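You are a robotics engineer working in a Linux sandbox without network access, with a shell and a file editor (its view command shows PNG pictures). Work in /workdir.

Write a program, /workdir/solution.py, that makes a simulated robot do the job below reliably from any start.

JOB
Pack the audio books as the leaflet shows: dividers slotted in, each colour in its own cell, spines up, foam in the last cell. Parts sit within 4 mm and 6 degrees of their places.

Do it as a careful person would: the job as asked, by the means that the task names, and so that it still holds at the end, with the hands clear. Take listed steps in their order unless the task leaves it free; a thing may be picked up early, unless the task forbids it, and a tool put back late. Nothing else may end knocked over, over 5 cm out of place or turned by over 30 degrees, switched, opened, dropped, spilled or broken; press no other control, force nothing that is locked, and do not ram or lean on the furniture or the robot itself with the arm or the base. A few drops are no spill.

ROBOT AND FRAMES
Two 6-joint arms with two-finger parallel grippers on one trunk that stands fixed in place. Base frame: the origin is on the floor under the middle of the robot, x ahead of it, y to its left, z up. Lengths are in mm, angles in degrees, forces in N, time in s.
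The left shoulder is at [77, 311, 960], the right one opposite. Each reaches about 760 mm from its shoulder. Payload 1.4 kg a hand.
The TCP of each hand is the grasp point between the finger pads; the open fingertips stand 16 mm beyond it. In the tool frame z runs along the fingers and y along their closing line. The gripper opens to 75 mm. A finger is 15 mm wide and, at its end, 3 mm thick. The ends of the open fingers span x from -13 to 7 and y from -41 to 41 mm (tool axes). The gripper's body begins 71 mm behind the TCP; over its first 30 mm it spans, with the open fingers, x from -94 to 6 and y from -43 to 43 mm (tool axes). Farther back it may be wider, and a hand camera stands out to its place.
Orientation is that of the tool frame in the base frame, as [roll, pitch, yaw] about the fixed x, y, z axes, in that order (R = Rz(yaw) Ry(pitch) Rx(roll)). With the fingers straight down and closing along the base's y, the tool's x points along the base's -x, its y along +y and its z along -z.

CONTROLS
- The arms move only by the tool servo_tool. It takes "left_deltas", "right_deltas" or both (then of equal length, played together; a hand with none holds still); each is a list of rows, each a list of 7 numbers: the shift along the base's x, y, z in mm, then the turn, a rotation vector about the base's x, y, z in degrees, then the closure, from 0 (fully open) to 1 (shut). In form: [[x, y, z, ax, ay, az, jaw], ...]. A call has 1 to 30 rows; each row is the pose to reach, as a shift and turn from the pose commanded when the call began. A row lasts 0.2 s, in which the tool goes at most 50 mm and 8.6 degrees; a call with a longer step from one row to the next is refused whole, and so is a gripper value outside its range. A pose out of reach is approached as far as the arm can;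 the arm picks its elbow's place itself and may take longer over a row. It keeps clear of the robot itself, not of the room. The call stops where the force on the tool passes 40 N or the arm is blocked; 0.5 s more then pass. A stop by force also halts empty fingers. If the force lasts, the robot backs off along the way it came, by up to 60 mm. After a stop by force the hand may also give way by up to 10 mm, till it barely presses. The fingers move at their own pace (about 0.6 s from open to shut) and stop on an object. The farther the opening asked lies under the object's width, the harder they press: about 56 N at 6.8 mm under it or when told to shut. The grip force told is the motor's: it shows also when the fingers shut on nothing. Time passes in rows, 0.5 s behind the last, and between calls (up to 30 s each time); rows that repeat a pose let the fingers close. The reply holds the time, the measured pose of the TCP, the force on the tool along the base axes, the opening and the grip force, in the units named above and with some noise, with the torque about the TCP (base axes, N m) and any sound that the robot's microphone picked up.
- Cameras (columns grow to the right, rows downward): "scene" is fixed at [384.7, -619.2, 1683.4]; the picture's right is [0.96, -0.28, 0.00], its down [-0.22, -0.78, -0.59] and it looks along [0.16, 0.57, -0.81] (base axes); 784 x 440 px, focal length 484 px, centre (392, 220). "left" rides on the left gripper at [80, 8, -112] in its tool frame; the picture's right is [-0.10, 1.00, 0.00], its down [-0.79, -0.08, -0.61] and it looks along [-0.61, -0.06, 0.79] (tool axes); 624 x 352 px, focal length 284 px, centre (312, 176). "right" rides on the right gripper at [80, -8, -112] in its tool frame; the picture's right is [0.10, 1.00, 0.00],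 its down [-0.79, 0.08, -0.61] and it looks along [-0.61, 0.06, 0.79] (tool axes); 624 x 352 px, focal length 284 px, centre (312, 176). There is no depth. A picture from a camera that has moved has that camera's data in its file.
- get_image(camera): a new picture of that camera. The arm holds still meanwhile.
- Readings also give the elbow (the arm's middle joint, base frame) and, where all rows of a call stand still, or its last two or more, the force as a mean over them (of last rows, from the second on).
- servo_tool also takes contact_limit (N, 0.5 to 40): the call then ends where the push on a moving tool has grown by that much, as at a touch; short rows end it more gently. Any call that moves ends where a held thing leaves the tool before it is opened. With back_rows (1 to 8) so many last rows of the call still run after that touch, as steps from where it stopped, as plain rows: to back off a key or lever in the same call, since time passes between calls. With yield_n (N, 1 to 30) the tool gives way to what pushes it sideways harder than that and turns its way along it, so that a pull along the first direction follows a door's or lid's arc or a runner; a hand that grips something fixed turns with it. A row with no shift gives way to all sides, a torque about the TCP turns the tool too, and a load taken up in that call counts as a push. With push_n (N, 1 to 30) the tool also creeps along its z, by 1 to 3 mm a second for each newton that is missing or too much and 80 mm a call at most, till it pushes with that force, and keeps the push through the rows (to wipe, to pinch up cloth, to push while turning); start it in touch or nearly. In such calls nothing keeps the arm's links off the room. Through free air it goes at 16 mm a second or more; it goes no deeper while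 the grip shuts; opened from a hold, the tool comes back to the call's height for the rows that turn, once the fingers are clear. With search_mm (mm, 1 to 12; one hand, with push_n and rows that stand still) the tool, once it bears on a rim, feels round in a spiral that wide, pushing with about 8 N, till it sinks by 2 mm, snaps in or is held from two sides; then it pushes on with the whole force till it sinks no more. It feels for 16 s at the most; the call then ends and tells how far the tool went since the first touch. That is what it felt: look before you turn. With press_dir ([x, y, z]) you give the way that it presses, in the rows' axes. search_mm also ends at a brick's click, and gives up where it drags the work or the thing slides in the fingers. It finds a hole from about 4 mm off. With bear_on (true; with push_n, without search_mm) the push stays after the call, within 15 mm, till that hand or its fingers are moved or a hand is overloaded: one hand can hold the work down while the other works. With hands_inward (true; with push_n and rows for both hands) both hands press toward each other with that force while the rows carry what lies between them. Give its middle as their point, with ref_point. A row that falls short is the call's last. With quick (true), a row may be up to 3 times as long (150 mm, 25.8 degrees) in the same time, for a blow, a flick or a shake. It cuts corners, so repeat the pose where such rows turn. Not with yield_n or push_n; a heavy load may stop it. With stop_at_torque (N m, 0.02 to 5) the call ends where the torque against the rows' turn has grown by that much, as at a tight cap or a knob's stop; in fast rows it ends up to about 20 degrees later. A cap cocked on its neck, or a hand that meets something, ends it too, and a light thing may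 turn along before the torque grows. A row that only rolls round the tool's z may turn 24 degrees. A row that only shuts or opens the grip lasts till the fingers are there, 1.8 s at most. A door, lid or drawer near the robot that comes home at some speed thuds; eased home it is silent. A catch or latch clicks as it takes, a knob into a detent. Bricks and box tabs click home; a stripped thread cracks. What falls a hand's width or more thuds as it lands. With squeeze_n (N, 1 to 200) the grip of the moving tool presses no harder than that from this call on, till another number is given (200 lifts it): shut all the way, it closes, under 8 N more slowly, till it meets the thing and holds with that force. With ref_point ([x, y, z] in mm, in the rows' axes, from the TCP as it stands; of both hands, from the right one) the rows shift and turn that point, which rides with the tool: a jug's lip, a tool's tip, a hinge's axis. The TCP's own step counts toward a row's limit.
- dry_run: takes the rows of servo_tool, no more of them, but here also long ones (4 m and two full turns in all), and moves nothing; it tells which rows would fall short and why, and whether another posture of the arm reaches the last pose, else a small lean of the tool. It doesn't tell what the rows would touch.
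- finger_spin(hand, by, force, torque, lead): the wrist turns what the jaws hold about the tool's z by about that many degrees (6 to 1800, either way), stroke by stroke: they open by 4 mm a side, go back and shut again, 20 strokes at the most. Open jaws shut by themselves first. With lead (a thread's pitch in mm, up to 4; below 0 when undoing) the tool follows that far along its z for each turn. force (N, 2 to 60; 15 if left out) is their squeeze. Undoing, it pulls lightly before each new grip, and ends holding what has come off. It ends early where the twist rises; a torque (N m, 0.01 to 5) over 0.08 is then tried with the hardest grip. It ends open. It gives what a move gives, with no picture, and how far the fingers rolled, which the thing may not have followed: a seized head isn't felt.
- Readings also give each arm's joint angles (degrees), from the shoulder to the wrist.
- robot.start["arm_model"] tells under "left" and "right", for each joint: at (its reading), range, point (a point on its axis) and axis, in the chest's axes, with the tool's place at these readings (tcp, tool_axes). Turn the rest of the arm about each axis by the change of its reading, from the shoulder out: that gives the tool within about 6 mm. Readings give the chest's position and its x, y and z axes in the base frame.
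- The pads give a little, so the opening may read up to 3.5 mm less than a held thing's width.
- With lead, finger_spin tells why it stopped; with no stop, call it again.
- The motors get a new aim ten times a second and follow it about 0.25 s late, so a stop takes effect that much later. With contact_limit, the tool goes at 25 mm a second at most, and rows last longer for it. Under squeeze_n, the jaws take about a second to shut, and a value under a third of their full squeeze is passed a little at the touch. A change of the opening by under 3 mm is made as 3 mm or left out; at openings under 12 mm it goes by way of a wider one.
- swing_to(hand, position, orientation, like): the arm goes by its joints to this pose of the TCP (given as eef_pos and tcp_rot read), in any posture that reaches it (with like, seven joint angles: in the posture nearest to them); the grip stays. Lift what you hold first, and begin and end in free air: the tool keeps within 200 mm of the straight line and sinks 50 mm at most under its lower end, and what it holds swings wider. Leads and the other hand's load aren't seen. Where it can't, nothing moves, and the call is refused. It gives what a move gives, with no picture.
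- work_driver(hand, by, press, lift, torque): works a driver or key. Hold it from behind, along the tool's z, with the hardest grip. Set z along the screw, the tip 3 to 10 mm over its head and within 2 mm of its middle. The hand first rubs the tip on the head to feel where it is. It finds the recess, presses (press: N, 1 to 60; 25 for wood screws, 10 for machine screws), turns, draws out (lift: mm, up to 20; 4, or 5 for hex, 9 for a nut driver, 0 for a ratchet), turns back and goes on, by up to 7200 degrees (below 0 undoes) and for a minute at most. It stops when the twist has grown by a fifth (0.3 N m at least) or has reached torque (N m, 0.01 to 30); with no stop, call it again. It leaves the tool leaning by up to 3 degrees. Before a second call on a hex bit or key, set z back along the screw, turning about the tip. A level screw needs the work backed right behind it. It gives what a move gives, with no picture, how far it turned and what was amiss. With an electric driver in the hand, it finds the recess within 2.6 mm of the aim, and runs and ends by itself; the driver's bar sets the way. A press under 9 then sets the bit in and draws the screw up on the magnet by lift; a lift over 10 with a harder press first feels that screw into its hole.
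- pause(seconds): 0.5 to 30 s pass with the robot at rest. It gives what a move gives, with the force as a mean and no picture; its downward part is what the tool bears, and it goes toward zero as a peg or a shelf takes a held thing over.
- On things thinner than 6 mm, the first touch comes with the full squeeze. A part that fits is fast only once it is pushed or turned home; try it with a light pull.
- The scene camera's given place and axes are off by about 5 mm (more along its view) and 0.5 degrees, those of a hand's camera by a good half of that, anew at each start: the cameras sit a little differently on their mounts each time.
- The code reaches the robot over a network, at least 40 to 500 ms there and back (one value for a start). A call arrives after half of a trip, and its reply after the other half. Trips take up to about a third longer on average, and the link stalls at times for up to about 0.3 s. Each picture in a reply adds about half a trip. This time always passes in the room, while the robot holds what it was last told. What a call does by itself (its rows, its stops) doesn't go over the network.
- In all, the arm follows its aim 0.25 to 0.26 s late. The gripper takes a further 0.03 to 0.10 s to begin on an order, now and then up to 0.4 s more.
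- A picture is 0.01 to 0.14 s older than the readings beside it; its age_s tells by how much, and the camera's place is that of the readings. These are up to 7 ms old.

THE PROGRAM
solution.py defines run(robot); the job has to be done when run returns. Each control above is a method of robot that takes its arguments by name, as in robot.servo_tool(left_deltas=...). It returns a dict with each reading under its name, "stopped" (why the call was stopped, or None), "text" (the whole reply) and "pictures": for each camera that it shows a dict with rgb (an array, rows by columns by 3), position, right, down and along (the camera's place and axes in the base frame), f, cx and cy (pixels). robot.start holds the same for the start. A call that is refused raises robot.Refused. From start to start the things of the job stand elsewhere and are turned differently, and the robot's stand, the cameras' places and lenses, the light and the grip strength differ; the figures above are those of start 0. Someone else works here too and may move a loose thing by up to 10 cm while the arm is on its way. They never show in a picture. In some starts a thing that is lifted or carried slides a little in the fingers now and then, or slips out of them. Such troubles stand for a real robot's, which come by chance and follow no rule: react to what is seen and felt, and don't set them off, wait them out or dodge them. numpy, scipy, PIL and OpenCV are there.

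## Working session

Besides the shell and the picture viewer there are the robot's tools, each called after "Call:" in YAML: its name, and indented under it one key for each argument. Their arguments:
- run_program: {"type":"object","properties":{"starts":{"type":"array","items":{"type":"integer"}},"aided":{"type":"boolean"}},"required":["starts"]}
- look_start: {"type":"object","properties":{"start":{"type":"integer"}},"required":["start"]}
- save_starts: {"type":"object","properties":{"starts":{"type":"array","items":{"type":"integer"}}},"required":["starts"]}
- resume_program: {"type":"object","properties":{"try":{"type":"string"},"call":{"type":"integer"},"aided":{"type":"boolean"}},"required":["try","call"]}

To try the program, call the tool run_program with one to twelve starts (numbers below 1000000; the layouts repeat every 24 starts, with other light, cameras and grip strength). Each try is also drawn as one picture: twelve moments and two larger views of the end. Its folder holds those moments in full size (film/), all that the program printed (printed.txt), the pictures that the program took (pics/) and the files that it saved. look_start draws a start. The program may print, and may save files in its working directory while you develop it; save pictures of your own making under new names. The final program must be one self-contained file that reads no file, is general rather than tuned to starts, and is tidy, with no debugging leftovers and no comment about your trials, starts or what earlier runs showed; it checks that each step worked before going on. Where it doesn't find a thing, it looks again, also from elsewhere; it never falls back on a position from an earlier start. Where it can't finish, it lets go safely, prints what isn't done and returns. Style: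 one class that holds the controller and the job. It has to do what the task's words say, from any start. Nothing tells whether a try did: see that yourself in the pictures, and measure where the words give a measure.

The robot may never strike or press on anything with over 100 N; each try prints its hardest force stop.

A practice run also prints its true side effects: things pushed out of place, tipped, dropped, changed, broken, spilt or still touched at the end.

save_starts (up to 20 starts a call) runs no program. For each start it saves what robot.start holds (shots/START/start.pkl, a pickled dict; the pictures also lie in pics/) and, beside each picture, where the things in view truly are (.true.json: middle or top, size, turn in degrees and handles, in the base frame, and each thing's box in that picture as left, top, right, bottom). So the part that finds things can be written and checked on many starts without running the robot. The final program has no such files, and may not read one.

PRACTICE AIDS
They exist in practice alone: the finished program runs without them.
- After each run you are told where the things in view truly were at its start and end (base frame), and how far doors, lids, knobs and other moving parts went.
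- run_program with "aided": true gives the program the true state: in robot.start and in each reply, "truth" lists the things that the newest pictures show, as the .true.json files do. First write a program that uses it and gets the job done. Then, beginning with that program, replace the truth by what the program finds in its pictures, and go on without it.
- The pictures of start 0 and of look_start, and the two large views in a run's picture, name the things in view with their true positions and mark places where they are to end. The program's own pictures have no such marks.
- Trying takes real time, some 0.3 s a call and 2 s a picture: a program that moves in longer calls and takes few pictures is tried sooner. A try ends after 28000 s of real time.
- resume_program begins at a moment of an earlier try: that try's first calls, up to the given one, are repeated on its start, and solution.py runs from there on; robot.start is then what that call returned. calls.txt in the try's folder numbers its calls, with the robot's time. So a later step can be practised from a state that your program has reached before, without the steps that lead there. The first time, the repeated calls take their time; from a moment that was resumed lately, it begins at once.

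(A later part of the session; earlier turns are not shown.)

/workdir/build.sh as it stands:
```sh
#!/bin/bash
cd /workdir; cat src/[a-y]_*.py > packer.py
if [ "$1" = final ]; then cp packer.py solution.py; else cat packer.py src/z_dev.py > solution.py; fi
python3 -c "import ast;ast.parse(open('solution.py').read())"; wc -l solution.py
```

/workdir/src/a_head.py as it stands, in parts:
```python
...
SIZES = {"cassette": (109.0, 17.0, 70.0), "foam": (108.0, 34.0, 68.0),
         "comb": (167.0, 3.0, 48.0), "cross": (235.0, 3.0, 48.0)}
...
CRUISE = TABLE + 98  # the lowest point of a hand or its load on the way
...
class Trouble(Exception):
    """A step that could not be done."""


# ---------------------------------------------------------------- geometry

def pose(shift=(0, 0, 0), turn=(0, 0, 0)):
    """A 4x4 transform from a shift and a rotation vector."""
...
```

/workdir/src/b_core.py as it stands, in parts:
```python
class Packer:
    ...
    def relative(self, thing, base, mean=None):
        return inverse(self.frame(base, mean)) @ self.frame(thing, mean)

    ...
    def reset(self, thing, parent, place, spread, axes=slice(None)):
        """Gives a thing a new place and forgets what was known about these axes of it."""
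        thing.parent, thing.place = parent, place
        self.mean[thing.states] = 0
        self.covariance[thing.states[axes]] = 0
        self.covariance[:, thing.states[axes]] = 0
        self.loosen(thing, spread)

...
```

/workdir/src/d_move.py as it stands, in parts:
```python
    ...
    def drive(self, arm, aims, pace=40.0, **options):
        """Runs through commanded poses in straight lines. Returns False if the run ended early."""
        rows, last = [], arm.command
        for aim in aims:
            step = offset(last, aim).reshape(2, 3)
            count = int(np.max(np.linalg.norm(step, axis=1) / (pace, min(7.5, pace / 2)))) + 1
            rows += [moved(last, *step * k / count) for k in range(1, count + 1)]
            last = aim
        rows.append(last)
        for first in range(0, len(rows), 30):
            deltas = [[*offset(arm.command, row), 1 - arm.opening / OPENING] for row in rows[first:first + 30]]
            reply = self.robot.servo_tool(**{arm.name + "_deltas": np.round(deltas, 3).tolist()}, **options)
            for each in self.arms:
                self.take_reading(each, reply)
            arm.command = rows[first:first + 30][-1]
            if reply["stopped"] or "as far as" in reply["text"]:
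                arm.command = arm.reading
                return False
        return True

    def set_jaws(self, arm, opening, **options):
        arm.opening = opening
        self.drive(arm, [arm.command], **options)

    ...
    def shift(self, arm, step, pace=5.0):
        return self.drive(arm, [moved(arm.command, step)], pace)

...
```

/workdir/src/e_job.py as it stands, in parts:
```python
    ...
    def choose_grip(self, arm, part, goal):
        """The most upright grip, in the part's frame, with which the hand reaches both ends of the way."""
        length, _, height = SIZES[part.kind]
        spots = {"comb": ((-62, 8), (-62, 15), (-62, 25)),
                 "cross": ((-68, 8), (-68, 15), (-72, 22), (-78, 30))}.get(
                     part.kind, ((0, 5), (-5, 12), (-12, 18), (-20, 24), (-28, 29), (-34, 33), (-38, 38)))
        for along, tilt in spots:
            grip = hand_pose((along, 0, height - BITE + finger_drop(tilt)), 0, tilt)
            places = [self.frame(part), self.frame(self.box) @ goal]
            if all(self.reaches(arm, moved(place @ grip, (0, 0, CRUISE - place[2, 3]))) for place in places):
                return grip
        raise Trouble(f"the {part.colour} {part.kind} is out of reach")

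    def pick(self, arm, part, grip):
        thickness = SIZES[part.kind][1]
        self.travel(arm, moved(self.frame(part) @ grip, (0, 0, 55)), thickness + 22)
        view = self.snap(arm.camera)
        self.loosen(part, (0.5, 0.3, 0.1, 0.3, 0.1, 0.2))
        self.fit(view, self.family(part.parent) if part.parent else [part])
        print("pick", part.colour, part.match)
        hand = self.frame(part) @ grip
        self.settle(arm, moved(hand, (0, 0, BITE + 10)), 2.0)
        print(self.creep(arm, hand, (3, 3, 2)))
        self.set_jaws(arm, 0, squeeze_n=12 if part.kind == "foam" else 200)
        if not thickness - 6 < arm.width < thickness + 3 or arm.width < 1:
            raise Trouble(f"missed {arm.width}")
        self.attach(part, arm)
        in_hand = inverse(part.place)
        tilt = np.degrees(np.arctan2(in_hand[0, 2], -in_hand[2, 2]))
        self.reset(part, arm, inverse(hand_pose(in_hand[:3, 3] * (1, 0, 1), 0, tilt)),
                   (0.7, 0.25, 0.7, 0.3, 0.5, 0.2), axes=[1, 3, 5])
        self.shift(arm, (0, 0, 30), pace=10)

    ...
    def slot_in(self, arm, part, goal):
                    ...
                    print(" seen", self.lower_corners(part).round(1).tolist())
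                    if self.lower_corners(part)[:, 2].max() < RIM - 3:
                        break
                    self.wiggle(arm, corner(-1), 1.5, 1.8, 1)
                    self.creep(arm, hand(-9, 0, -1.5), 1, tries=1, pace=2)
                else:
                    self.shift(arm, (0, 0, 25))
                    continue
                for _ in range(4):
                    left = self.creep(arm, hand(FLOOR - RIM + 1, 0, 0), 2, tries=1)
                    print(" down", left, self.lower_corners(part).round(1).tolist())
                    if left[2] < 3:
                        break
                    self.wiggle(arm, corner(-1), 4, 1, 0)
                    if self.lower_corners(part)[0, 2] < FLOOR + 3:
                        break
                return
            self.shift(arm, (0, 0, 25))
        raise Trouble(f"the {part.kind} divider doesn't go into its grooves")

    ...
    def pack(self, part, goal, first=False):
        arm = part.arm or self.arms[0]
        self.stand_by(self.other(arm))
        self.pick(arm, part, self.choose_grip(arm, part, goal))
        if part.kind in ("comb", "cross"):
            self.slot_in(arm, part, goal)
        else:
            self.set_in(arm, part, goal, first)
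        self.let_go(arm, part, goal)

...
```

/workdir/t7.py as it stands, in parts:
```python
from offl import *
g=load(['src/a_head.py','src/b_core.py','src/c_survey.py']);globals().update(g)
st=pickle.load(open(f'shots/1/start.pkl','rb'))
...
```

```bash
cd /workdir; python3 - <<'E'
import re
def sub(f,a,b):
    s=open(f).read();assert s.count(a)==1,(f,a,s.count(a));open(f,'w').write(s.replace(a,b))
sub('src/a_head.py','''    """A step that could not be done."""
''','''    """A step that could not be done."""


class Lost(Trouble):
    """The hand doesn't hold what it should."""
''')
sub('src/d_move.py','''                arm.command = arm.reading
                return False
''','''                arm.command = arm.reading
                if "left the tool" in reply["text"]:
                    raise Lost("something slipped out of the fingers")
                return False
''')
sub('src/e_job.py','''(0, 0, CRUISE - place[2, 3])''','''(0, 0, CRUISE + 25 - place[2, 3])''')
sub('src/e_job.py','''        if not thickness - 6 < arm.width < thickness + 3 or arm.width < 1:
            raise Trouble(f"missed {arm.width}")''','''        if not thickness * 0.45 < arm.width < thickness + 3:
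            raise Lost(f"missed {arm.width}")''')
sub('src/e_job.py','''        self.pick(arm, part, self.choose_grip(arm, part, goal))
''','''        for _ in range(4):
            home = part.parent, self.relative(part, part.parent)
            try:
                self.pick(arm, part, self.choose_grip(arm, part, goal))
                break
            except Lost as lost:
                print("LOST", lost)
                self.set_jaws(arm, SIZES[part.kind][1] + 22)
                self.shift(arm, (0, 0, 40))
                self.reset(part, *home, (6, 1, 0.5, 1, 0.5, 0.5))
''')
E
./build.sh; df -h /workdir | tail -1; du -sh runs/008_start32
```

```text
1310 solution.py
/dev/vda        252G  3.3G   78G   4% /
181M	runs/008_start32
```

Call:
run_program:
  starts: [36,37,38,39,40,41,42,43,44,45,46,47]

```text
start 36: the program ran to its end; ended at 201 s after 106 calls; force stops 0; side effects: none; picture: runs/009_start36/film.png
truly, at the start (base frame, mm): cassette box middle [582.0, 74.0, 768.0], turned -94.0 degrees; comb divider middle [395.0, 442.0, 770.0], turned 0.0 degrees; cross divider middle [395.0, 482.0, 770.0], turned 0.0 degrees; cross divider middle [395.0, -282.0, 770.0], turned 0.0 degrees; cross divider middle [395.0, -322.0, 770.0], turned 0.0 degrees; boxed cassette middle [329.0, -155.0, 781.0], turned -90.0 degrees; boxed cassette middle [461.0, 395.0, 781.0], turned -90.0 degrees; boxed cassette middle [461.0, -235.0, 781.0], turned -90.0 degrees; boxed cassette middle [461.0, 355.0, 781.0], turned -90.0 degrees; boxed cassette middle [329.0, -195.0, 781.0], turned -90.0 degrees; boxed cassette middle [329.0, 395.0, 781.0], turned -90.0 degrees; boxed cassette middle [329.0, -235.0, 781.0], turned -90.0 degrees; boxed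 cassette middle [461.0, 315.0, 781.0], turned -90.0 degrees; boxed cassette middle [329.0, 355.0, 781.0], turned -90.0 degrees; boxed cassette middle [461.0, -155.0, 781.0], turned -90.0 degrees; boxed cassette middle [329.0, -115.0, 781.0], turned -90.0 degrees
truly, at the end (base frame, mm): cassette box middle [408.0, 21.0, 768.0], turned -89.0 degrees; comb divider middle [408.0, 21.0, 773.0], turned -89.0 degrees; cross divider middle [407.0, 62.0, 773.0], turned 1.0 degrees; cross divider middle [353.0, -257.0, 767.0], turned 0.0 degrees; cross divider middle [395.0, -323.0, 770.0], turned 0.0 degrees; boxed cassette middle [329.0, -156.0, 781.0], turned -90.0 degrees; boxed cassette middle [461.0, 395.0, 781.0], turned -90.0 degrees; boxed cassette middle [461.0, -236.0, 781.0], turned -90.0 degrees; boxed cassette middle [461.0, 355.0, 781.0], turned -90.0 degrees; boxed cassette middle [329.0, -196.0, 781.0], turned -90.0 degrees; boxed cassette middle [329.0, 395.0, 781.0], turned -90.0 degrees; boxed cassette middle [329.0, -236.0, 781.0], turned -90.0 degrees; boxed cassette middle [461.0, 315.0, 781.0], turned -90.0 degrees; boxed cassette middle [329.0, 355.0, 781.0], turned -90.0 degrees; boxed cassette middle [461.0, -156.0, 781.0], turned -90.0 degrees; boxed cassette middle [329.0, -116.0, 781.0], turned -90.0 degrees

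start 37: the program ran to its end; ended at 484 s after 228 calls; force stops 0; side effects: none; picture: runs/009_start37/film.png
truly, at the start (base frame, mm): cassette box middle [621.0, 91.0, 768.0], turned 93.0 degrees; comb divider middle [495.0, 442.0, 770.0], turned 0.0 degrees; cross divider middle [495.0, 482.0, 770.0], turned 0.0 degrees; cross divider middle [495.0, -282.0, 770.0], turned 0.0 degrees; cross divider middle [495.0, -322.0, 770.0], turned 0.0 degrees; boxed cassette middle [429.0, -155.0, 781.0], turned -90.0 degrees; boxed cassette middle [561.0, 395.0, 781.0], turned -90.0 degrees; boxed cassette middle [561.0, -235.0, 781.0], turned -90.0 degrees; boxed cassette middle [561.0, 355.0, 781.0], turned -90.0 degrees; boxed cassette middle [429.0, -195.0, 781.0], turned -90.0 degrees; boxed cassette middle [429.0, 395.0, 781.0], turned -90.0 degrees; boxed cassette middle [429.0, -235.0, 781.0], turned -90.0 degrees; boxed cassette middle [561.0, 315.0, 781.0], turned -90.0 degrees; boxed cassette middle [429.0, 355.0, 781.0], turned -90.0 degrees; boxed cassette middle [561.0, -155.0, 781.0], turned -90.0 degrees; boxed cassette middle [429.0, -115.0, 781.0], turned -90.0 degrees
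truly, at the end (base frame, mm): cassette box middle [464.0, 24.0, 768.0], turned 91.0 degrees; comb divider middle [464.0, 25.0, 773.0], turned -89.0 degrees; cross divider middle [464.0, 65.0, 773.0], turned 1.0 degrees; cross divider middle [464.0, 23.0, 773.0], turned 1.0 degrees; cross divider middle [463.0, -17.0, 773.0], turned 1.0 degrees; boxed cassette middle [408.0, -45.0, 784.0], turned -89.0 degrees; boxed cassette middle [406.0, -28.0, 784.0], turned -89.0 degrees; boxed cassette middle [561.0, -235.0, 781.0], turned -90.0 degrees; boxed cassette middle [561.0, 355.0, 781.0], turned -90.0 degrees; boxed cassette middle [429.0, -195.0, 781.0], turned -90.0 degrees; boxed cassette middle [429.0, 395.0, 781.0], turned -90.0 degrees; boxed cassette middle [429.0, -235.0, 781.0], turned -90.0 degrees; boxed cassette middle [561.0, 315.0, 781.0], turned -90.0 degrees; boxed cassette middle [429.0, 355.0, 781.0], turned -90.0 degrees; boxed cassette middle [561.0, -155.0, 781.0], turned -90.0 degrees; boxed cassette middle [429.0, -115.0, 781.0], turned -90.0 degrees

start 38: the program ran to its end; ended at 218 s after 137 calls; force stops 0; side effects: none; picture: runs/009_start38/film.png
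truly, at the start (base frame, mm): cassette box middle [618.0, 27.0, 768.0], turned 28.0 degrees; comb divider middle [445.0, 392.0, 770.0], turned 0.0 degrees; cross divider middle [445.0, 432.0, 770.0], turned 0.0 degrees; cross divider middle [445.0, -332.0, 770.0], turned 0.0 degrees; cross divider middle [445.0, -372.0, 770.0], turned 0.0 degrees; boxed cassette middle [379.0, -205.0, 781.0], turned -90.0 degrees; boxed cassette middle [511.0, 345.0, 781.0], turned -90.0 degrees; boxed cassette middle [511.0, -285.0, 781.0], turned -90.0 degrees; boxed cassette middle [511.0, 305.0, 781.0], turned -90.0 degrees; boxed cassette middle [379.0, -245.0, 781.0], turned -90.0 degrees; boxed cassette middle [379.0, 345.0, 781.0], turned -90.0 degrees; boxed cassette middle [379.0, -285.0, 781.0], turned -90.0 degrees; boxed cassette middle [511.0, 265.0, 781.0], turned -90.0 degrees; boxed cassette middle [379.0, 305.0, 781.0], turned -90.0 degrees; boxed cassette middle [511.0, -205.0, 781.0], turned -90.0 degrees; boxed cassette middle [379.0, -165.0, 781.0], turned -90.0 degrees
truly, at the end (base frame, mm): cassette box middle [411.0, 9.0, 768.0], turned 92.0 degrees; comb divider middle [410.0, 8.0, 773.0], turned -88.0 degrees; cross divider middle [409.0, 50.0, 773.0], turned 2.0 degrees; cross divider middle [410.0, 8.0, 773.0], turned 2.0 degrees; cross divider middle [423.0, -370.0, 770.0], turned 0.0 degrees; boxed cassette middle [379.0, -205.0, 781.0], turned -90.0 degrees; boxed cassette middle [511.0, 345.0, 781.0], turned -90.0 degrees; boxed cassette middle [511.0, -285.0, 781.0], turned -90.0 degrees; boxed cassette middle [511.0, 305.0, 781.0], turned -90.0 degrees; boxed cassette middle [379.0, -245.0, 781.0], turned -90.0 degrees; boxed cassette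 middle [379.0, 345.0, 781.0], turned -90.0 degrees; boxed cassette middle [379.0, -285.0, 781.0], turned -90.0 degrees; boxed cassette middle [511.0, 265.0, 781.0], turned -90.0 degrees; boxed cassette middle [379.0, 305.0, 781.0], turned -90.0 degrees; boxed cassette middle [511.0, -205.0, 781.0], turned -90.0 degrees; boxed cassette middle [379.0, -165.0, 781.0], turned -90.0 degrees

start 39: the program ran to its end; ended at 672 s after 323 calls; force stops 0; side effects: none; picture: runs/009_start39/film.png
truly, at the start (base frame, mm): cassette box middle [619.0, 55.0, 768.0], turned -81.0 degrees; comb divider middle [495.0, 442.0, 770.0], turned 0.0 degrees; cross divider middle [495.0, 482.0, 770.0], turned 0.0 degrees; cross divider middle [495.0, -282.0, 770.0], turned 0.0 degrees; cross divider middle [495.0, -322.0, 770.0], turned 0.0 degrees; boxed cassette middle [429.0, -155.0, 781.0], turned -90.0 degrees; boxed cassette middle [561.0, 395.0, 781.0], turned -90.0 degrees; boxed cassette middle [561.0, -235.0, 781.0], turned -90.0 degrees; boxed cassette middle [561.0, 355.0, 781.0], turned -90.0 degrees; boxed cassette middle [429.0, -195.0, 781.0], turned -90.0 degrees; boxed cassette middle [429.0, 395.0, 781.0], turned -90.0 degrees; boxed cassette middle [429.0, -235.0, 781.0], turned -90.0 degrees; boxed cassette middle [561.0, 315.0, 781.0], turned -90.0 degrees; boxed cassette middle [429.0, 355.0, 781.0], turned -90.0 degrees; boxed cassette middle [561.0, -155.0, 781.0], turned -90.0 degrees; boxed cassette middle [429.0, -115.0, 781.0], turned -90.0 degrees
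truly, at the end (base frame, mm): cassette box middle [466.0, 18.0, 768.0], turned -90.0 degrees; comb divider middle [443.0, 4.0, 776.0], turned -91.0 degrees; cross divider middle [466.0, 59.0, 783.0], turned 0.0 degrees; cross divider middle [467.0, 18.0, 797.0], turned 0.0 degrees; cross divider middle [467.0, -27.0, 810.0], turned 0.0 degrees; boxed cassette middle [524.0, 89.0, 784.0], turned -90.0 degrees; boxed cassette middle [525.0, 71.0, 784.0], turned -91.0 degrees; boxed cassette middle [499.0, 28.0, 854.0], turned -93.0 degrees; boxed cassette middle [524.0, 31.0, 784.0], turned -90.0 degrees; boxed cassette middle [429.0, -195.0, 781.0], turned -90.0 degrees; boxed cassette middle [429.0, 395.0, 781.0], turned -90.0 degrees; boxed cassette middle [429.0, -235.0, 781.0], turned -90.0 degrees; boxed cassette middle [561.0, 315.0, 781.0], turned -90.0 degrees; boxed cassette middle [429.0, 355.0, 781.0], turned -90.0 degrees; boxed cassette middle [561.0, -155.0, 781.0], turned -90.0 degrees; boxed cassette middle [429.0, -115.0, 781.0], turned -90.0 degrees

start 40: the program ran to its end; ended at 0 s after 2 calls; force stops 0; side effects: none; picture: runs/009_start40/film.png
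truly, at the start (base frame, mm): cassette box middle [616.0, 43.0, 768.0], turned -87.0 degrees; comb divider middle [495.0, 442.0, 770.0], turned 0.0 degrees; cross divider middle [495.0, 482.0, 770.0], turned 0.0 degrees; cross divider middle [495.0, -282.0, 770.0], turned 0.0 degrees; cross divider middle [495.0, -322.0, 770.0], turned 0.0 degrees; boxed cassette middle [429.0, -155.0, 781.0], turned -90.0 degrees; boxed cassette middle [561.0, 395.0, 781.0], turned -90.0 degrees; boxed cassette middle [561.0, -235.0, 781.0], turned -90.0 degrees; boxed cassette middle [561.0, 355.0, 781.0], turned -90.0 degrees; boxed cassette middle [429.0, -195.0, 781.0], turned -90.0 degrees; boxed cassette middle [429.0, 395.0, 781.0], turned -90.0 degrees; boxed cassette middle [429.0, -235.0, 781.0], turned -90.0 degrees; boxed cassette middle [561.0, 315.0, 781.0], turned -90.0 degrees; boxed cassette middle [429.0, 355.0, 781.0], turned -90.0 degrees; boxed cassette middle [561.0, -155.0, 781.0], turned -90.0 degrees; boxed cassette middle [429.0, -115.0, 781.0], turned -90.0 degrees
truly, at the end (base frame, mm): cassette box middle [616.0, 43.0, 768.0], turned -87.0 degrees; comb divider middle [495.0, 442.0, 770.0], turned 0.0 degrees; cross divider middle [495.0, 482.0, 770.0], turned 0.0 degrees; cross divider middle [495.0, -282.0, 770.0], turned 0.0 degrees; cross divider middle [495.0, -322.0, 770.0], turned 0.0 degrees; boxed cassette middle [429.0, -155.0, 781.0], turned -90.0 degrees; boxed cassette middle [561.0, 395.0, 781.0], turned -90.0 degrees; boxed cassette middle [561.0, -235.0, 781.0], turned -90.0 degrees; boxed cassette middle [561.0, 355.0, 781.0], turned -90.0 degrees; boxed cassette middle [429.0, -195.0, 781.0], turned -90.0 degrees; boxed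 cassette middle [429.0, 395.0, 781.0], turned -90.0 degrees; boxed cassette middle [429.0, -235.0, 781.0], turned -90.0 degrees; boxed cassette middle [561.0, 315.0, 781.0], turned -90.0 degrees; boxed cassette middle [429.0, 355.0, 781.0], turned -90.0 degrees; boxed cassette middle [561.0, -155.0, 781.0], turned -90.0 degrees; boxed cassette middle [429.0, -115.0, 781.0], turned -90.0 degrees

start 41: the program ran to its end; ended at 1 s after 2 calls; force stops 0; side effects: none; picture: runs/009_start41/film.png
truly, at the start (base frame, mm): cassette box middle [630.0, 28.0, 768.0], turned 167.0 degrees; comb divider middle [495.0, 392.0, 770.0], turned 0.0 degrees; cross divider middle [495.0, 432.0, 770.0], turned 0.0 degrees; cross divider middle [495.0, -332.0, 770.0], turned 0.0 degrees; cross divider middle [495.0, -372.0, 770.0], turned 0.0 degrees; boxed cassette middle [429.0, -205.0, 781.0], turned -90.0 degrees; boxed cassette middle [561.0, 345.0, 781.0], turned -90.0 degrees; boxed cassette middle [561.0, -285.0, 781.0], turned -90.0 degrees; boxed cassette middle [561.0, 305.0, 781.0], turned -90.0 degrees; boxed cassette middle [429.0, -245.0, 781.0], turned -90.0 degrees; boxed cassette middle [429.0, 345.0, 781.0], turned -90.0 degrees; boxed cassette middle [429.0, -285.0, 781.0], turned -90.0 degrees; boxed cassette middle [561.0, 265.0, 781.0], turned -90.0 degrees; boxed cassette middle [429.0, 305.0, 781.0], turned -90.0 degrees; boxed cassette middle [561.0, -205.0, 781.0], turned -90.0 degrees; boxed cassette middle [429.0, -165.0, 781.0], turned -90.0 degrees
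truly, at the end (base frame, mm): cassette box middle [630.0, 28.0, 768.0], turned 167.0 degrees; comb divider middle [495.0, 392.0, 770.0], turned 0.0 degrees; cross divider middle [495.0, 432.0, 770.0], turned 0.0 degrees; cross divider middle [495.0, -332.0, 770.0], turned 0.0 degrees; cross divider middle [495.0, -372.0, 770.0], turned 0.0 degrees; boxed cassette middle [429.0, -205.0, 781.0], turned -90.0 degrees; boxed cassette middle [561.0, 345.0, 781.0], turned -90.0 degrees; boxed cassette middle [561.0, -285.0, 781.0], turned -90.0 degrees; boxed cassette middle [561.0, 305.0, 781.0], turned -90.0 degrees; boxed cassette middle [429.0, -245.0, 781.0], turned -90.0 degrees; boxed cassette middle [429.0, 345.0, 781.0], turned -90.0 degrees; boxed cassette middle [429.0, -285.0, 781.0], turned -90.0 degrees; boxed cassette middle [561.0, 265.0, 781.0], turned -90.0 degrees; boxed cassette middle [429.0, 305.0, 781.0], turned -90.0 degrees; boxed cassette middle [561.0, -205.0, 781.0], turned -90.0 degrees; boxed cassette middle [429.0, -165.0, 781.0], turned -90.0 degrees

start 42: the program ran to its end; ended at 634 s after 327 calls; force stops 1, the hardest at 40 N; side effects: none; picture: runs/009_start42/film.png
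truly, at the start (base frame, mm): cassette box middle [599.0, 6.0, 768.0], turned -100.0 degrees; comb divider middle [445.0, 392.0, 770.0], turned 0.0 degrees; cross divider middle [445.0, 432.0, 770.0], turned 0.0 degrees; cross divider middle [445.0, -332.0, 770.0], turned 0.0 degrees; cross divider middle [445.0, -372.0, 770.0], turned 0.0 degrees; boxed cassette middle [379.0, -205.0, 781.0], turned -90.0 degrees; boxed cassette middle [511.0, 345.0, 781.0], turned -90.0 degrees; boxed cassette middle [511.0, -285.0, 781.0], turned -90.0 degrees; boxed cassette middle [511.0, 305.0, 781.0], turned -90.0 degrees; boxed cassette middle [379.0, -245.0, 781.0], turned -90.0 degrees; boxed cassette middle [379.0, 345.0, 781.0], turned -90.0 degrees; boxed cassette middle [379.0, -285.0, 781.0], turned -90.0 degrees; boxed cassette middle [511.0, 265.0, 781.0], turned -90.0 degrees; boxed cassette middle [379.0, 305.0, 781.0], turned -90.0 degrees; boxed cassette middle [511.0, -205.0, 781.0], turned -90.0 degrees; boxed cassette middle [379.0, -165.0, 781.0], turned -90.0 degrees
truly, at the end (base frame, mm): cassette box middle [335.0, 25.0, 767.0], turned -90.0 degrees; comb divider middle [410.0, 14.0, 776.0], turned -95.0 degrees; cross divider middle [402.0, 38.0, 784.0], turned 4.0 degrees; cross divider middle [445.0, -332.0, 770.0], turned 0.0 degrees; cross divider middle [445.0, -372.0, 770.0], turned 0.0 degrees; boxed cassette middle [379.0, -205.0, 781.0], turned -90.0 degrees; boxed cassette middle [511.0, 345.0, 781.0], turned -90.0 degrees; boxed cassette middle [511.0, -285.0, 781.0], turned -90.0 degrees; boxed cassette middle [511.0, 305.0, 781.0], turned -90.0 degrees; boxed cassette middle [379.0, -245.0, 781.0], turned -90.0 degrees; boxed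 cassette middle [379.0, 345.0, 781.0], turned -90.0 degrees; boxed cassette middle [379.0, -285.0, 781.0], turned -90.0 degrees; boxed cassette middle [511.0, 265.0, 781.0], turned -90.0 degrees; boxed cassette middle [379.0, 305.0, 781.0], turned -90.0 degrees; boxed cassette middle [511.0, -205.0, 781.0], turned -90.0 degrees; boxed cassette middle [379.0, -165.0, 781.0], turned -90.0 degrees

start 43: the program ran to its end; ended at 861 s after 509 calls; force stops 0; side effects: none; picture: runs/009_start43/film.png
truly, at the start (base frame, mm): cassette box middle [598.0, 53.0, 768.0], turned 79.0 degrees; comb divider middle [445.0, 442.0, 770.0], turned 0.0 degrees; cross divider middle [445.0, 482.0, 770.0], turned 0.0 degrees; cross divider middle [445.0, -282.0, 770.0], turned 0.0 degrees; cross divider middle [445.0, -322.0, 770.0], turned 0.0 degrees; boxed cassette middle [379.0, -155.0, 781.0], turned -90.0 degrees; boxed cassette middle [511.0, 395.0, 781.0], turned -90.0 degrees; boxed cassette middle [511.0, -235.0, 781.0], turned -90.0 degrees; boxed cassette middle [511.0, 355.0, 781.0], turned -90.0 degrees; boxed cassette middle [379.0, -195.0, 781.0], turned -90.0 degrees; boxed cassette middle [379.0, 395.0, 781.0], turned -90.0 degrees; boxed cassette middle [379.0, -235.0, 781.0], turned -90.0 degrees; boxed cassette middle [511.0, 315.0, 781.0], turned -90.0 degrees; boxed cassette middle [379.0, 355.0, 781.0], turned -90.0 degrees; boxed cassette middle [511.0, -155.0, 781.0], turned -90.0 degrees; boxed cassette middle [379.0, -115.0, 781.0], turned -90.0 degrees
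truly, at the end (base frame, mm): cassette box middle [417.0, 23.0, 768.0], turned 91.0 degrees; comb divider middle [415.0, 22.0, 773.0], turned -89.0 degrees; cross divider middle [415.0, 63.0, 773.0], turned 1.0 degrees; boxed cassette middle [360.0, -49.0, 784.0], turned -89.0 degrees; boxed cassette middle [358.0, -31.0, 784.0], turned -89.0 degrees; boxed cassette middle [360.0, -9.0, 784.0], turned -89.0 degrees; boxed cassette middle [358.0, 8.0, 784.0], turned -89.0 degrees; boxed cassette middle [359.0, 33.0, 784.0], turned -89.0 degrees; boxed cassette middle [357.0, 51.0, 784.0], turned -89.0 degrees; boxed cassette middle [356.0, 73.0, 784.0], turned -90.0 degrees; boxed cassette middle [356.0, 92.0, 784.0], turned -89.0 degrees; boxed cassette middle [475.0, -29.0, 784.0], turned -89.0 degrees; boxed cassette middle [476.0, -47.0, 784.0], turned -89.0 degrees; boxed cassette middle [475.0, 12.0, 784.0], turned -89.0 degrees; boxed cassette middle [475.0, -7.0, 784.0], turned -89.0 degrees; boxed cassette middle [475.0, 50.0, 784.0], turned -89.0 degrees

start 44: the program ran to its end; ended at 515 s after 286 calls; force stops 0; side effects: none; picture: runs/009_start44/film.png
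truly, at the start (base frame, mm): cassette box middle [611.0, 52.0, 768.0], turned -90.0 degrees; comb divider middle [495.0, 442.0, 770.0], turned 0.0 degrees; cross divider middle [495.0, 482.0, 770.0], turned 0.0 degrees; cross divider middle [495.0, -282.0, 770.0], turned 0.0 degrees; cross divider middle [495.0, -322.0, 770.0], turned 0.0 degrees; boxed cassette middle [429.0, -155.0, 781.0], turned -90.0 degrees; boxed cassette middle [561.0, 395.0, 781.0], turned -90.0 degrees; boxed cassette middle [561.0, -235.0, 781.0], turned -90.0 degrees; boxed cassette middle [561.0, 355.0, 781.0], turned -90.0 degrees; boxed cassette middle [429.0, -195.0, 781.0], turned -90.0 degrees; boxed cassette middle [429.0, 395.0, 781.0], turned -90.0 degrees; boxed cassette middle [429.0, -235.0, 781.0], turned -90.0 degrees; boxed cassette middle [561.0, 315.0, 781.0], turned -90.0 degrees; boxed cassette middle [429.0, 355.0, 781.0], turned -90.0 degrees; boxed cassette middle [561.0, -155.0, 781.0], turned -90.0 degrees; boxed cassette middle [429.0, -115.0, 781.0], turned -90.0 degrees
truly, at the end (base frame, mm): cassette box middle [463.0, 24.0, 768.0], turned -90.0 degrees; comb divider middle [463.0, 24.0, 773.0], turned -90.0 degrees; cross divider middle [463.0, 64.0, 773.0], turned 0.0 degrees; cross divider middle [464.0, 23.0, 773.0], turned 0.0 degrees; cross divider middle [464.0, -17.0, 773.0], turned 0.0 degrees; boxed cassette middle [520.0, 94.0, 784.0], turned -90.0 degrees; boxed cassette middle [522.0, 74.0, 784.0], turned -90.0 degrees; boxed cassette middle [518.0, 53.0, 784.0], turned -90.0 degrees; boxed cassette middle [522.0, 33.0, 784.0], turned -90.0 degrees; boxed cassette middle [429.0, -195.0, 781.0], turned -90.0 degrees; boxed cassette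 middle [429.0, 395.0, 781.0], turned -90.0 degrees; boxed cassette middle [429.0, -235.0, 781.0], turned -90.0 degrees; boxed cassette middle [561.0, 315.0, 781.0], turned -90.0 degrees; boxed cassette middle [429.0, 355.0, 781.0], turned -90.0 degrees; boxed cassette middle [561.0, -155.0, 781.0], turned -90.0 degrees; boxed cassette middle [429.0, -115.0, 781.0], turned -90.0 degrees

start 45: the program ran to its end; ended at 426 s after 242 calls; force stops 0; side effects: none; picture: runs/009_start45/film.png
truly, at the start (base frame, mm): cassette box middle [608.0, 68.0, 768.0], turned -168.0 degrees; comb divider middle [495.0, 442.0, 770.0], turned 0.0 degrees; cross divider middle [495.0, 482.0, 770.0], turned 0.0 degrees; cross divider middle [495.0, -282.0, 770.0], turned 0.0 degrees; cross divider middle [495.0, -322.0, 770.0], turned 0.0 degrees; boxed cassette middle [429.0, -155.0, 781.0], turned -90.0 degrees; boxed cassette middle [561.0, 395.0, 781.0], turned -90.0 degrees; boxed cassette middle [561.0, -235.0, 781.0], turned -90.0 degrees; boxed cassette middle [561.0, 355.0, 781.0], turned -90.0 degrees; boxed cassette middle [429.0, -195.0, 781.0], turned -90.0 degrees; boxed cassette middle [429.0, 395.0, 781.0], turned -90.0 degrees; boxed cassette middle [429.0, -235.0, 781.0], turned -90.0 degrees; boxed cassette middle [561.0, 315.0, 781.0], turned -90.0 degrees; boxed cassette middle [429.0, 355.0, 781.0], turned -90.0 degrees; boxed cassette middle [561.0, -155.0, 781.0], turned -90.0 degrees; boxed cassette middle [429.0, -115.0, 781.0], turned -90.0 degrees
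truly, at the end (base frame, mm): cassette box middle [454.0, 10.0, 768.0], turned -91.0 degrees; comb divider middle [453.0, 10.0, 773.0], turned -91.0 degrees; cross divider middle [455.0, 50.0, 773.0], turned -1.0 degrees; cross divider middle [454.0, 9.0, 773.0], turned -1.0 degrees; cross divider middle [454.0, -32.0, 773.0], turned -1.0 degrees; boxed cassette middle [429.0, -155.0, 781.0], turned -90.0 degrees; boxed cassette middle [514.0, 59.0, 784.0], turned -92.0 degrees; boxed cassette middle [561.0, -235.0, 781.0], turned -90.0 degrees; boxed cassette middle [561.0, 355.0, 781.0], turned -90.0 degrees; boxed cassette middle [429.0, -195.0, 781.0], turned -90.0 degrees; boxed cassette middle [429.0, 395.0, 781.0], turned -90.0 degrees; boxed cassette middle [429.0, -235.0, 781.0], turned -90.0 degrees; boxed cassette middle [561.0, 315.0, 781.0], turned -90.0 degrees; boxed cassette middle [429.0, 355.0, 781.0], turned -90.0 degrees; boxed cassette middle [561.0, -155.0, 781.0], turned -90.0 degrees; boxed cassette middle [429.0, -115.0, 781.0], turned -90.0 degrees

start 46: the program ran to its end; ended at 416 s after 232 calls; force stops 0; side effects: none; picture: runs/009_start46/film.png
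truly, at the start (base frame, mm): cassette box middle [601.0, 18.0, 768.0], turned -109.0 degrees; comb divider middle [495.0, 392.0, 770.0], turned 0.0 degrees; cross divider middle [495.0, 432.0, 770.0], turned 0.0 degrees; cross divider middle [495.0, -332.0, 770.0], turned 0.0 degrees; cross divider middle [495.0, -372.0, 770.0], turned 0.0 degrees; boxed cassette middle [429.0, -205.0, 781.0], turned -90.0 degrees; boxed cassette middle [561.0, 345.0, 781.0], turned -90.0 degrees; boxed cassette middle [561.0, -285.0, 781.0], turned -90.0 degrees; boxed cassette middle [561.0, 305.0, 781.0], turned -90.0 degrees; boxed cassette middle [429.0, -245.0, 781.0], turned -90.0 degrees; boxed cassette middle [429.0, 345.0, 781.0], turned -90.0 degrees; boxed cassette middle [429.0, -285.0, 781.0], turned -90.0 degrees; boxed cassette middle [561.0, 265.0, 781.0], turned -90.0 degrees; boxed cassette middle [429.0, 305.0, 781.0], turned -90.0 degrees; boxed cassette middle [561.0, -205.0, 781.0], turned -90.0 degrees; boxed cassette middle [429.0, -165.0, 781.0], turned -90.0 degrees
truly, at the end (base frame, mm): cassette box middle [466.0, -4.0, 768.0], turned -90.0 degrees; comb divider middle [466.0, -5.0, 773.0], turned -89.0 degrees; cross divider middle [465.0, 36.0, 773.0], turned 0.0 degrees; cross divider middle [467.0, -4.0, 773.0], turned 1.0 degrees; cross divider middle [467.0, -46.0, 773.0], turned 1.0 degrees; boxed cassette middle [525.0, 65.0, 784.0], turned -89.0 degrees; boxed cassette middle [524.0, 47.0, 784.0], turned -90.0 degrees; boxed cassette middle [561.0, -285.0, 781.0], turned -90.0 degrees; boxed cassette middle [561.0, 305.0, 781.0], turned -90.0 degrees; boxed cassette middle [429.0, -245.0, 781.0], turned -90.0 degrees; boxed cassette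 middle [429.0, 345.0, 781.0], turned -90.0 degrees; boxed cassette middle [429.0, -285.0, 781.0], turned -90.0 degrees; boxed cassette middle [561.0, 265.0, 781.0], turned -90.0 degrees; boxed cassette middle [429.0, 305.0, 781.0], turned -90.0 degrees; boxed cassette middle [561.0, -205.0, 781.0], turned -90.0 degrees; boxed cassette middle [429.0, -165.0, 781.0], turned -90.0 degrees

start 47: the program ran to its end; ended at 1 s after 2 calls; force stops 0; side effects: none; picture: runs/009_start47/film.png
truly, at the start (base frame, mm): cassette box middle [671.0, 73.0, 768.0], turned -77.0 degrees; comb divider middle [495.0, 442.0, 770.0], turned 0.0 degrees; cross divider middle [495.0, 482.0, 770.0], turned 0.0 degrees; cross divider middle [495.0, -282.0, 770.0], turned 0.0 degrees; cross divider middle [495.0, -322.0, 770.0], turned 0.0 degrees; boxed cassette middle [429.0, -155.0, 781.0], turned -90.0 degrees; boxed cassette middle [561.0, 395.0, 781.0], turned -90.0 degrees; boxed cassette middle [561.0, -235.0, 781.0], turned -90.0 degrees; boxed cassette middle [561.0, 355.0, 781.0], turned -90.0 degrees; boxed cassette middle [429.0, -195.0, 781.0], turned -90.0 degrees; boxed cassette middle [429.0, 395.0, 781.0], turned -90.0 degrees; boxed cassette middle [429.0, -235.0, 781.0], turned -90.0 degrees; boxed cassette middle [561.0, 315.0, 781.0], turned -90.0 degrees; boxed cassette middle [429.0, 355.0, 781.0], turned -90.0 degrees; boxed cassette middle [561.0, -155.0, 781.0], turned -90.0 degrees; boxed cassette middle [429.0, -115.0, 781.0], turned -90.0 degrees
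truly, at the end (base frame, mm): cassette box middle [671.0, 73.0, 768.0], turned -77.0 degrees; comb divider middle [495.0, 442.0, 770.0], turned 0.0 degrees; cross divider middle [495.0, 482.0, 770.0], turned 0.0 degrees; cross divider middle [495.0, -282.0, 770.0], turned 0.0 degrees; cross divider middle [495.0, -322.0, 770.0], turned 0.0 degrees; boxed cassette middle [429.0, -155.0, 781.0], turned -90.0 degrees; boxed cassette middle [561.0, 395.0, 781.0], turned -90.0 degrees; boxed cassette middle [561.0, -235.0, 781.0], turned -90.0 degrees; boxed cassette middle [561.0, 355.0, 781.0], turned -90.0 degrees; boxed cassette middle [429.0, -195.0, 781.0], turned -90.0 degrees; boxed cassette middle [429.0, 395.0, 781.0], turned -90.0 degrees; boxed cassette middle [429.0, -235.0, 781.0], turned -90.0 degrees; boxed cassette middle [561.0, 315.0, 781.0], turned -90.0 degrees; boxed cassette middle [429.0, 355.0, 781.0], turned -90.0 degrees; boxed cassette middle [561.0, -155.0, 781.0], turned -90.0 degrees; boxed cassette middle [429.0, -115.0, 781.0], turned -90.0 degrees
```

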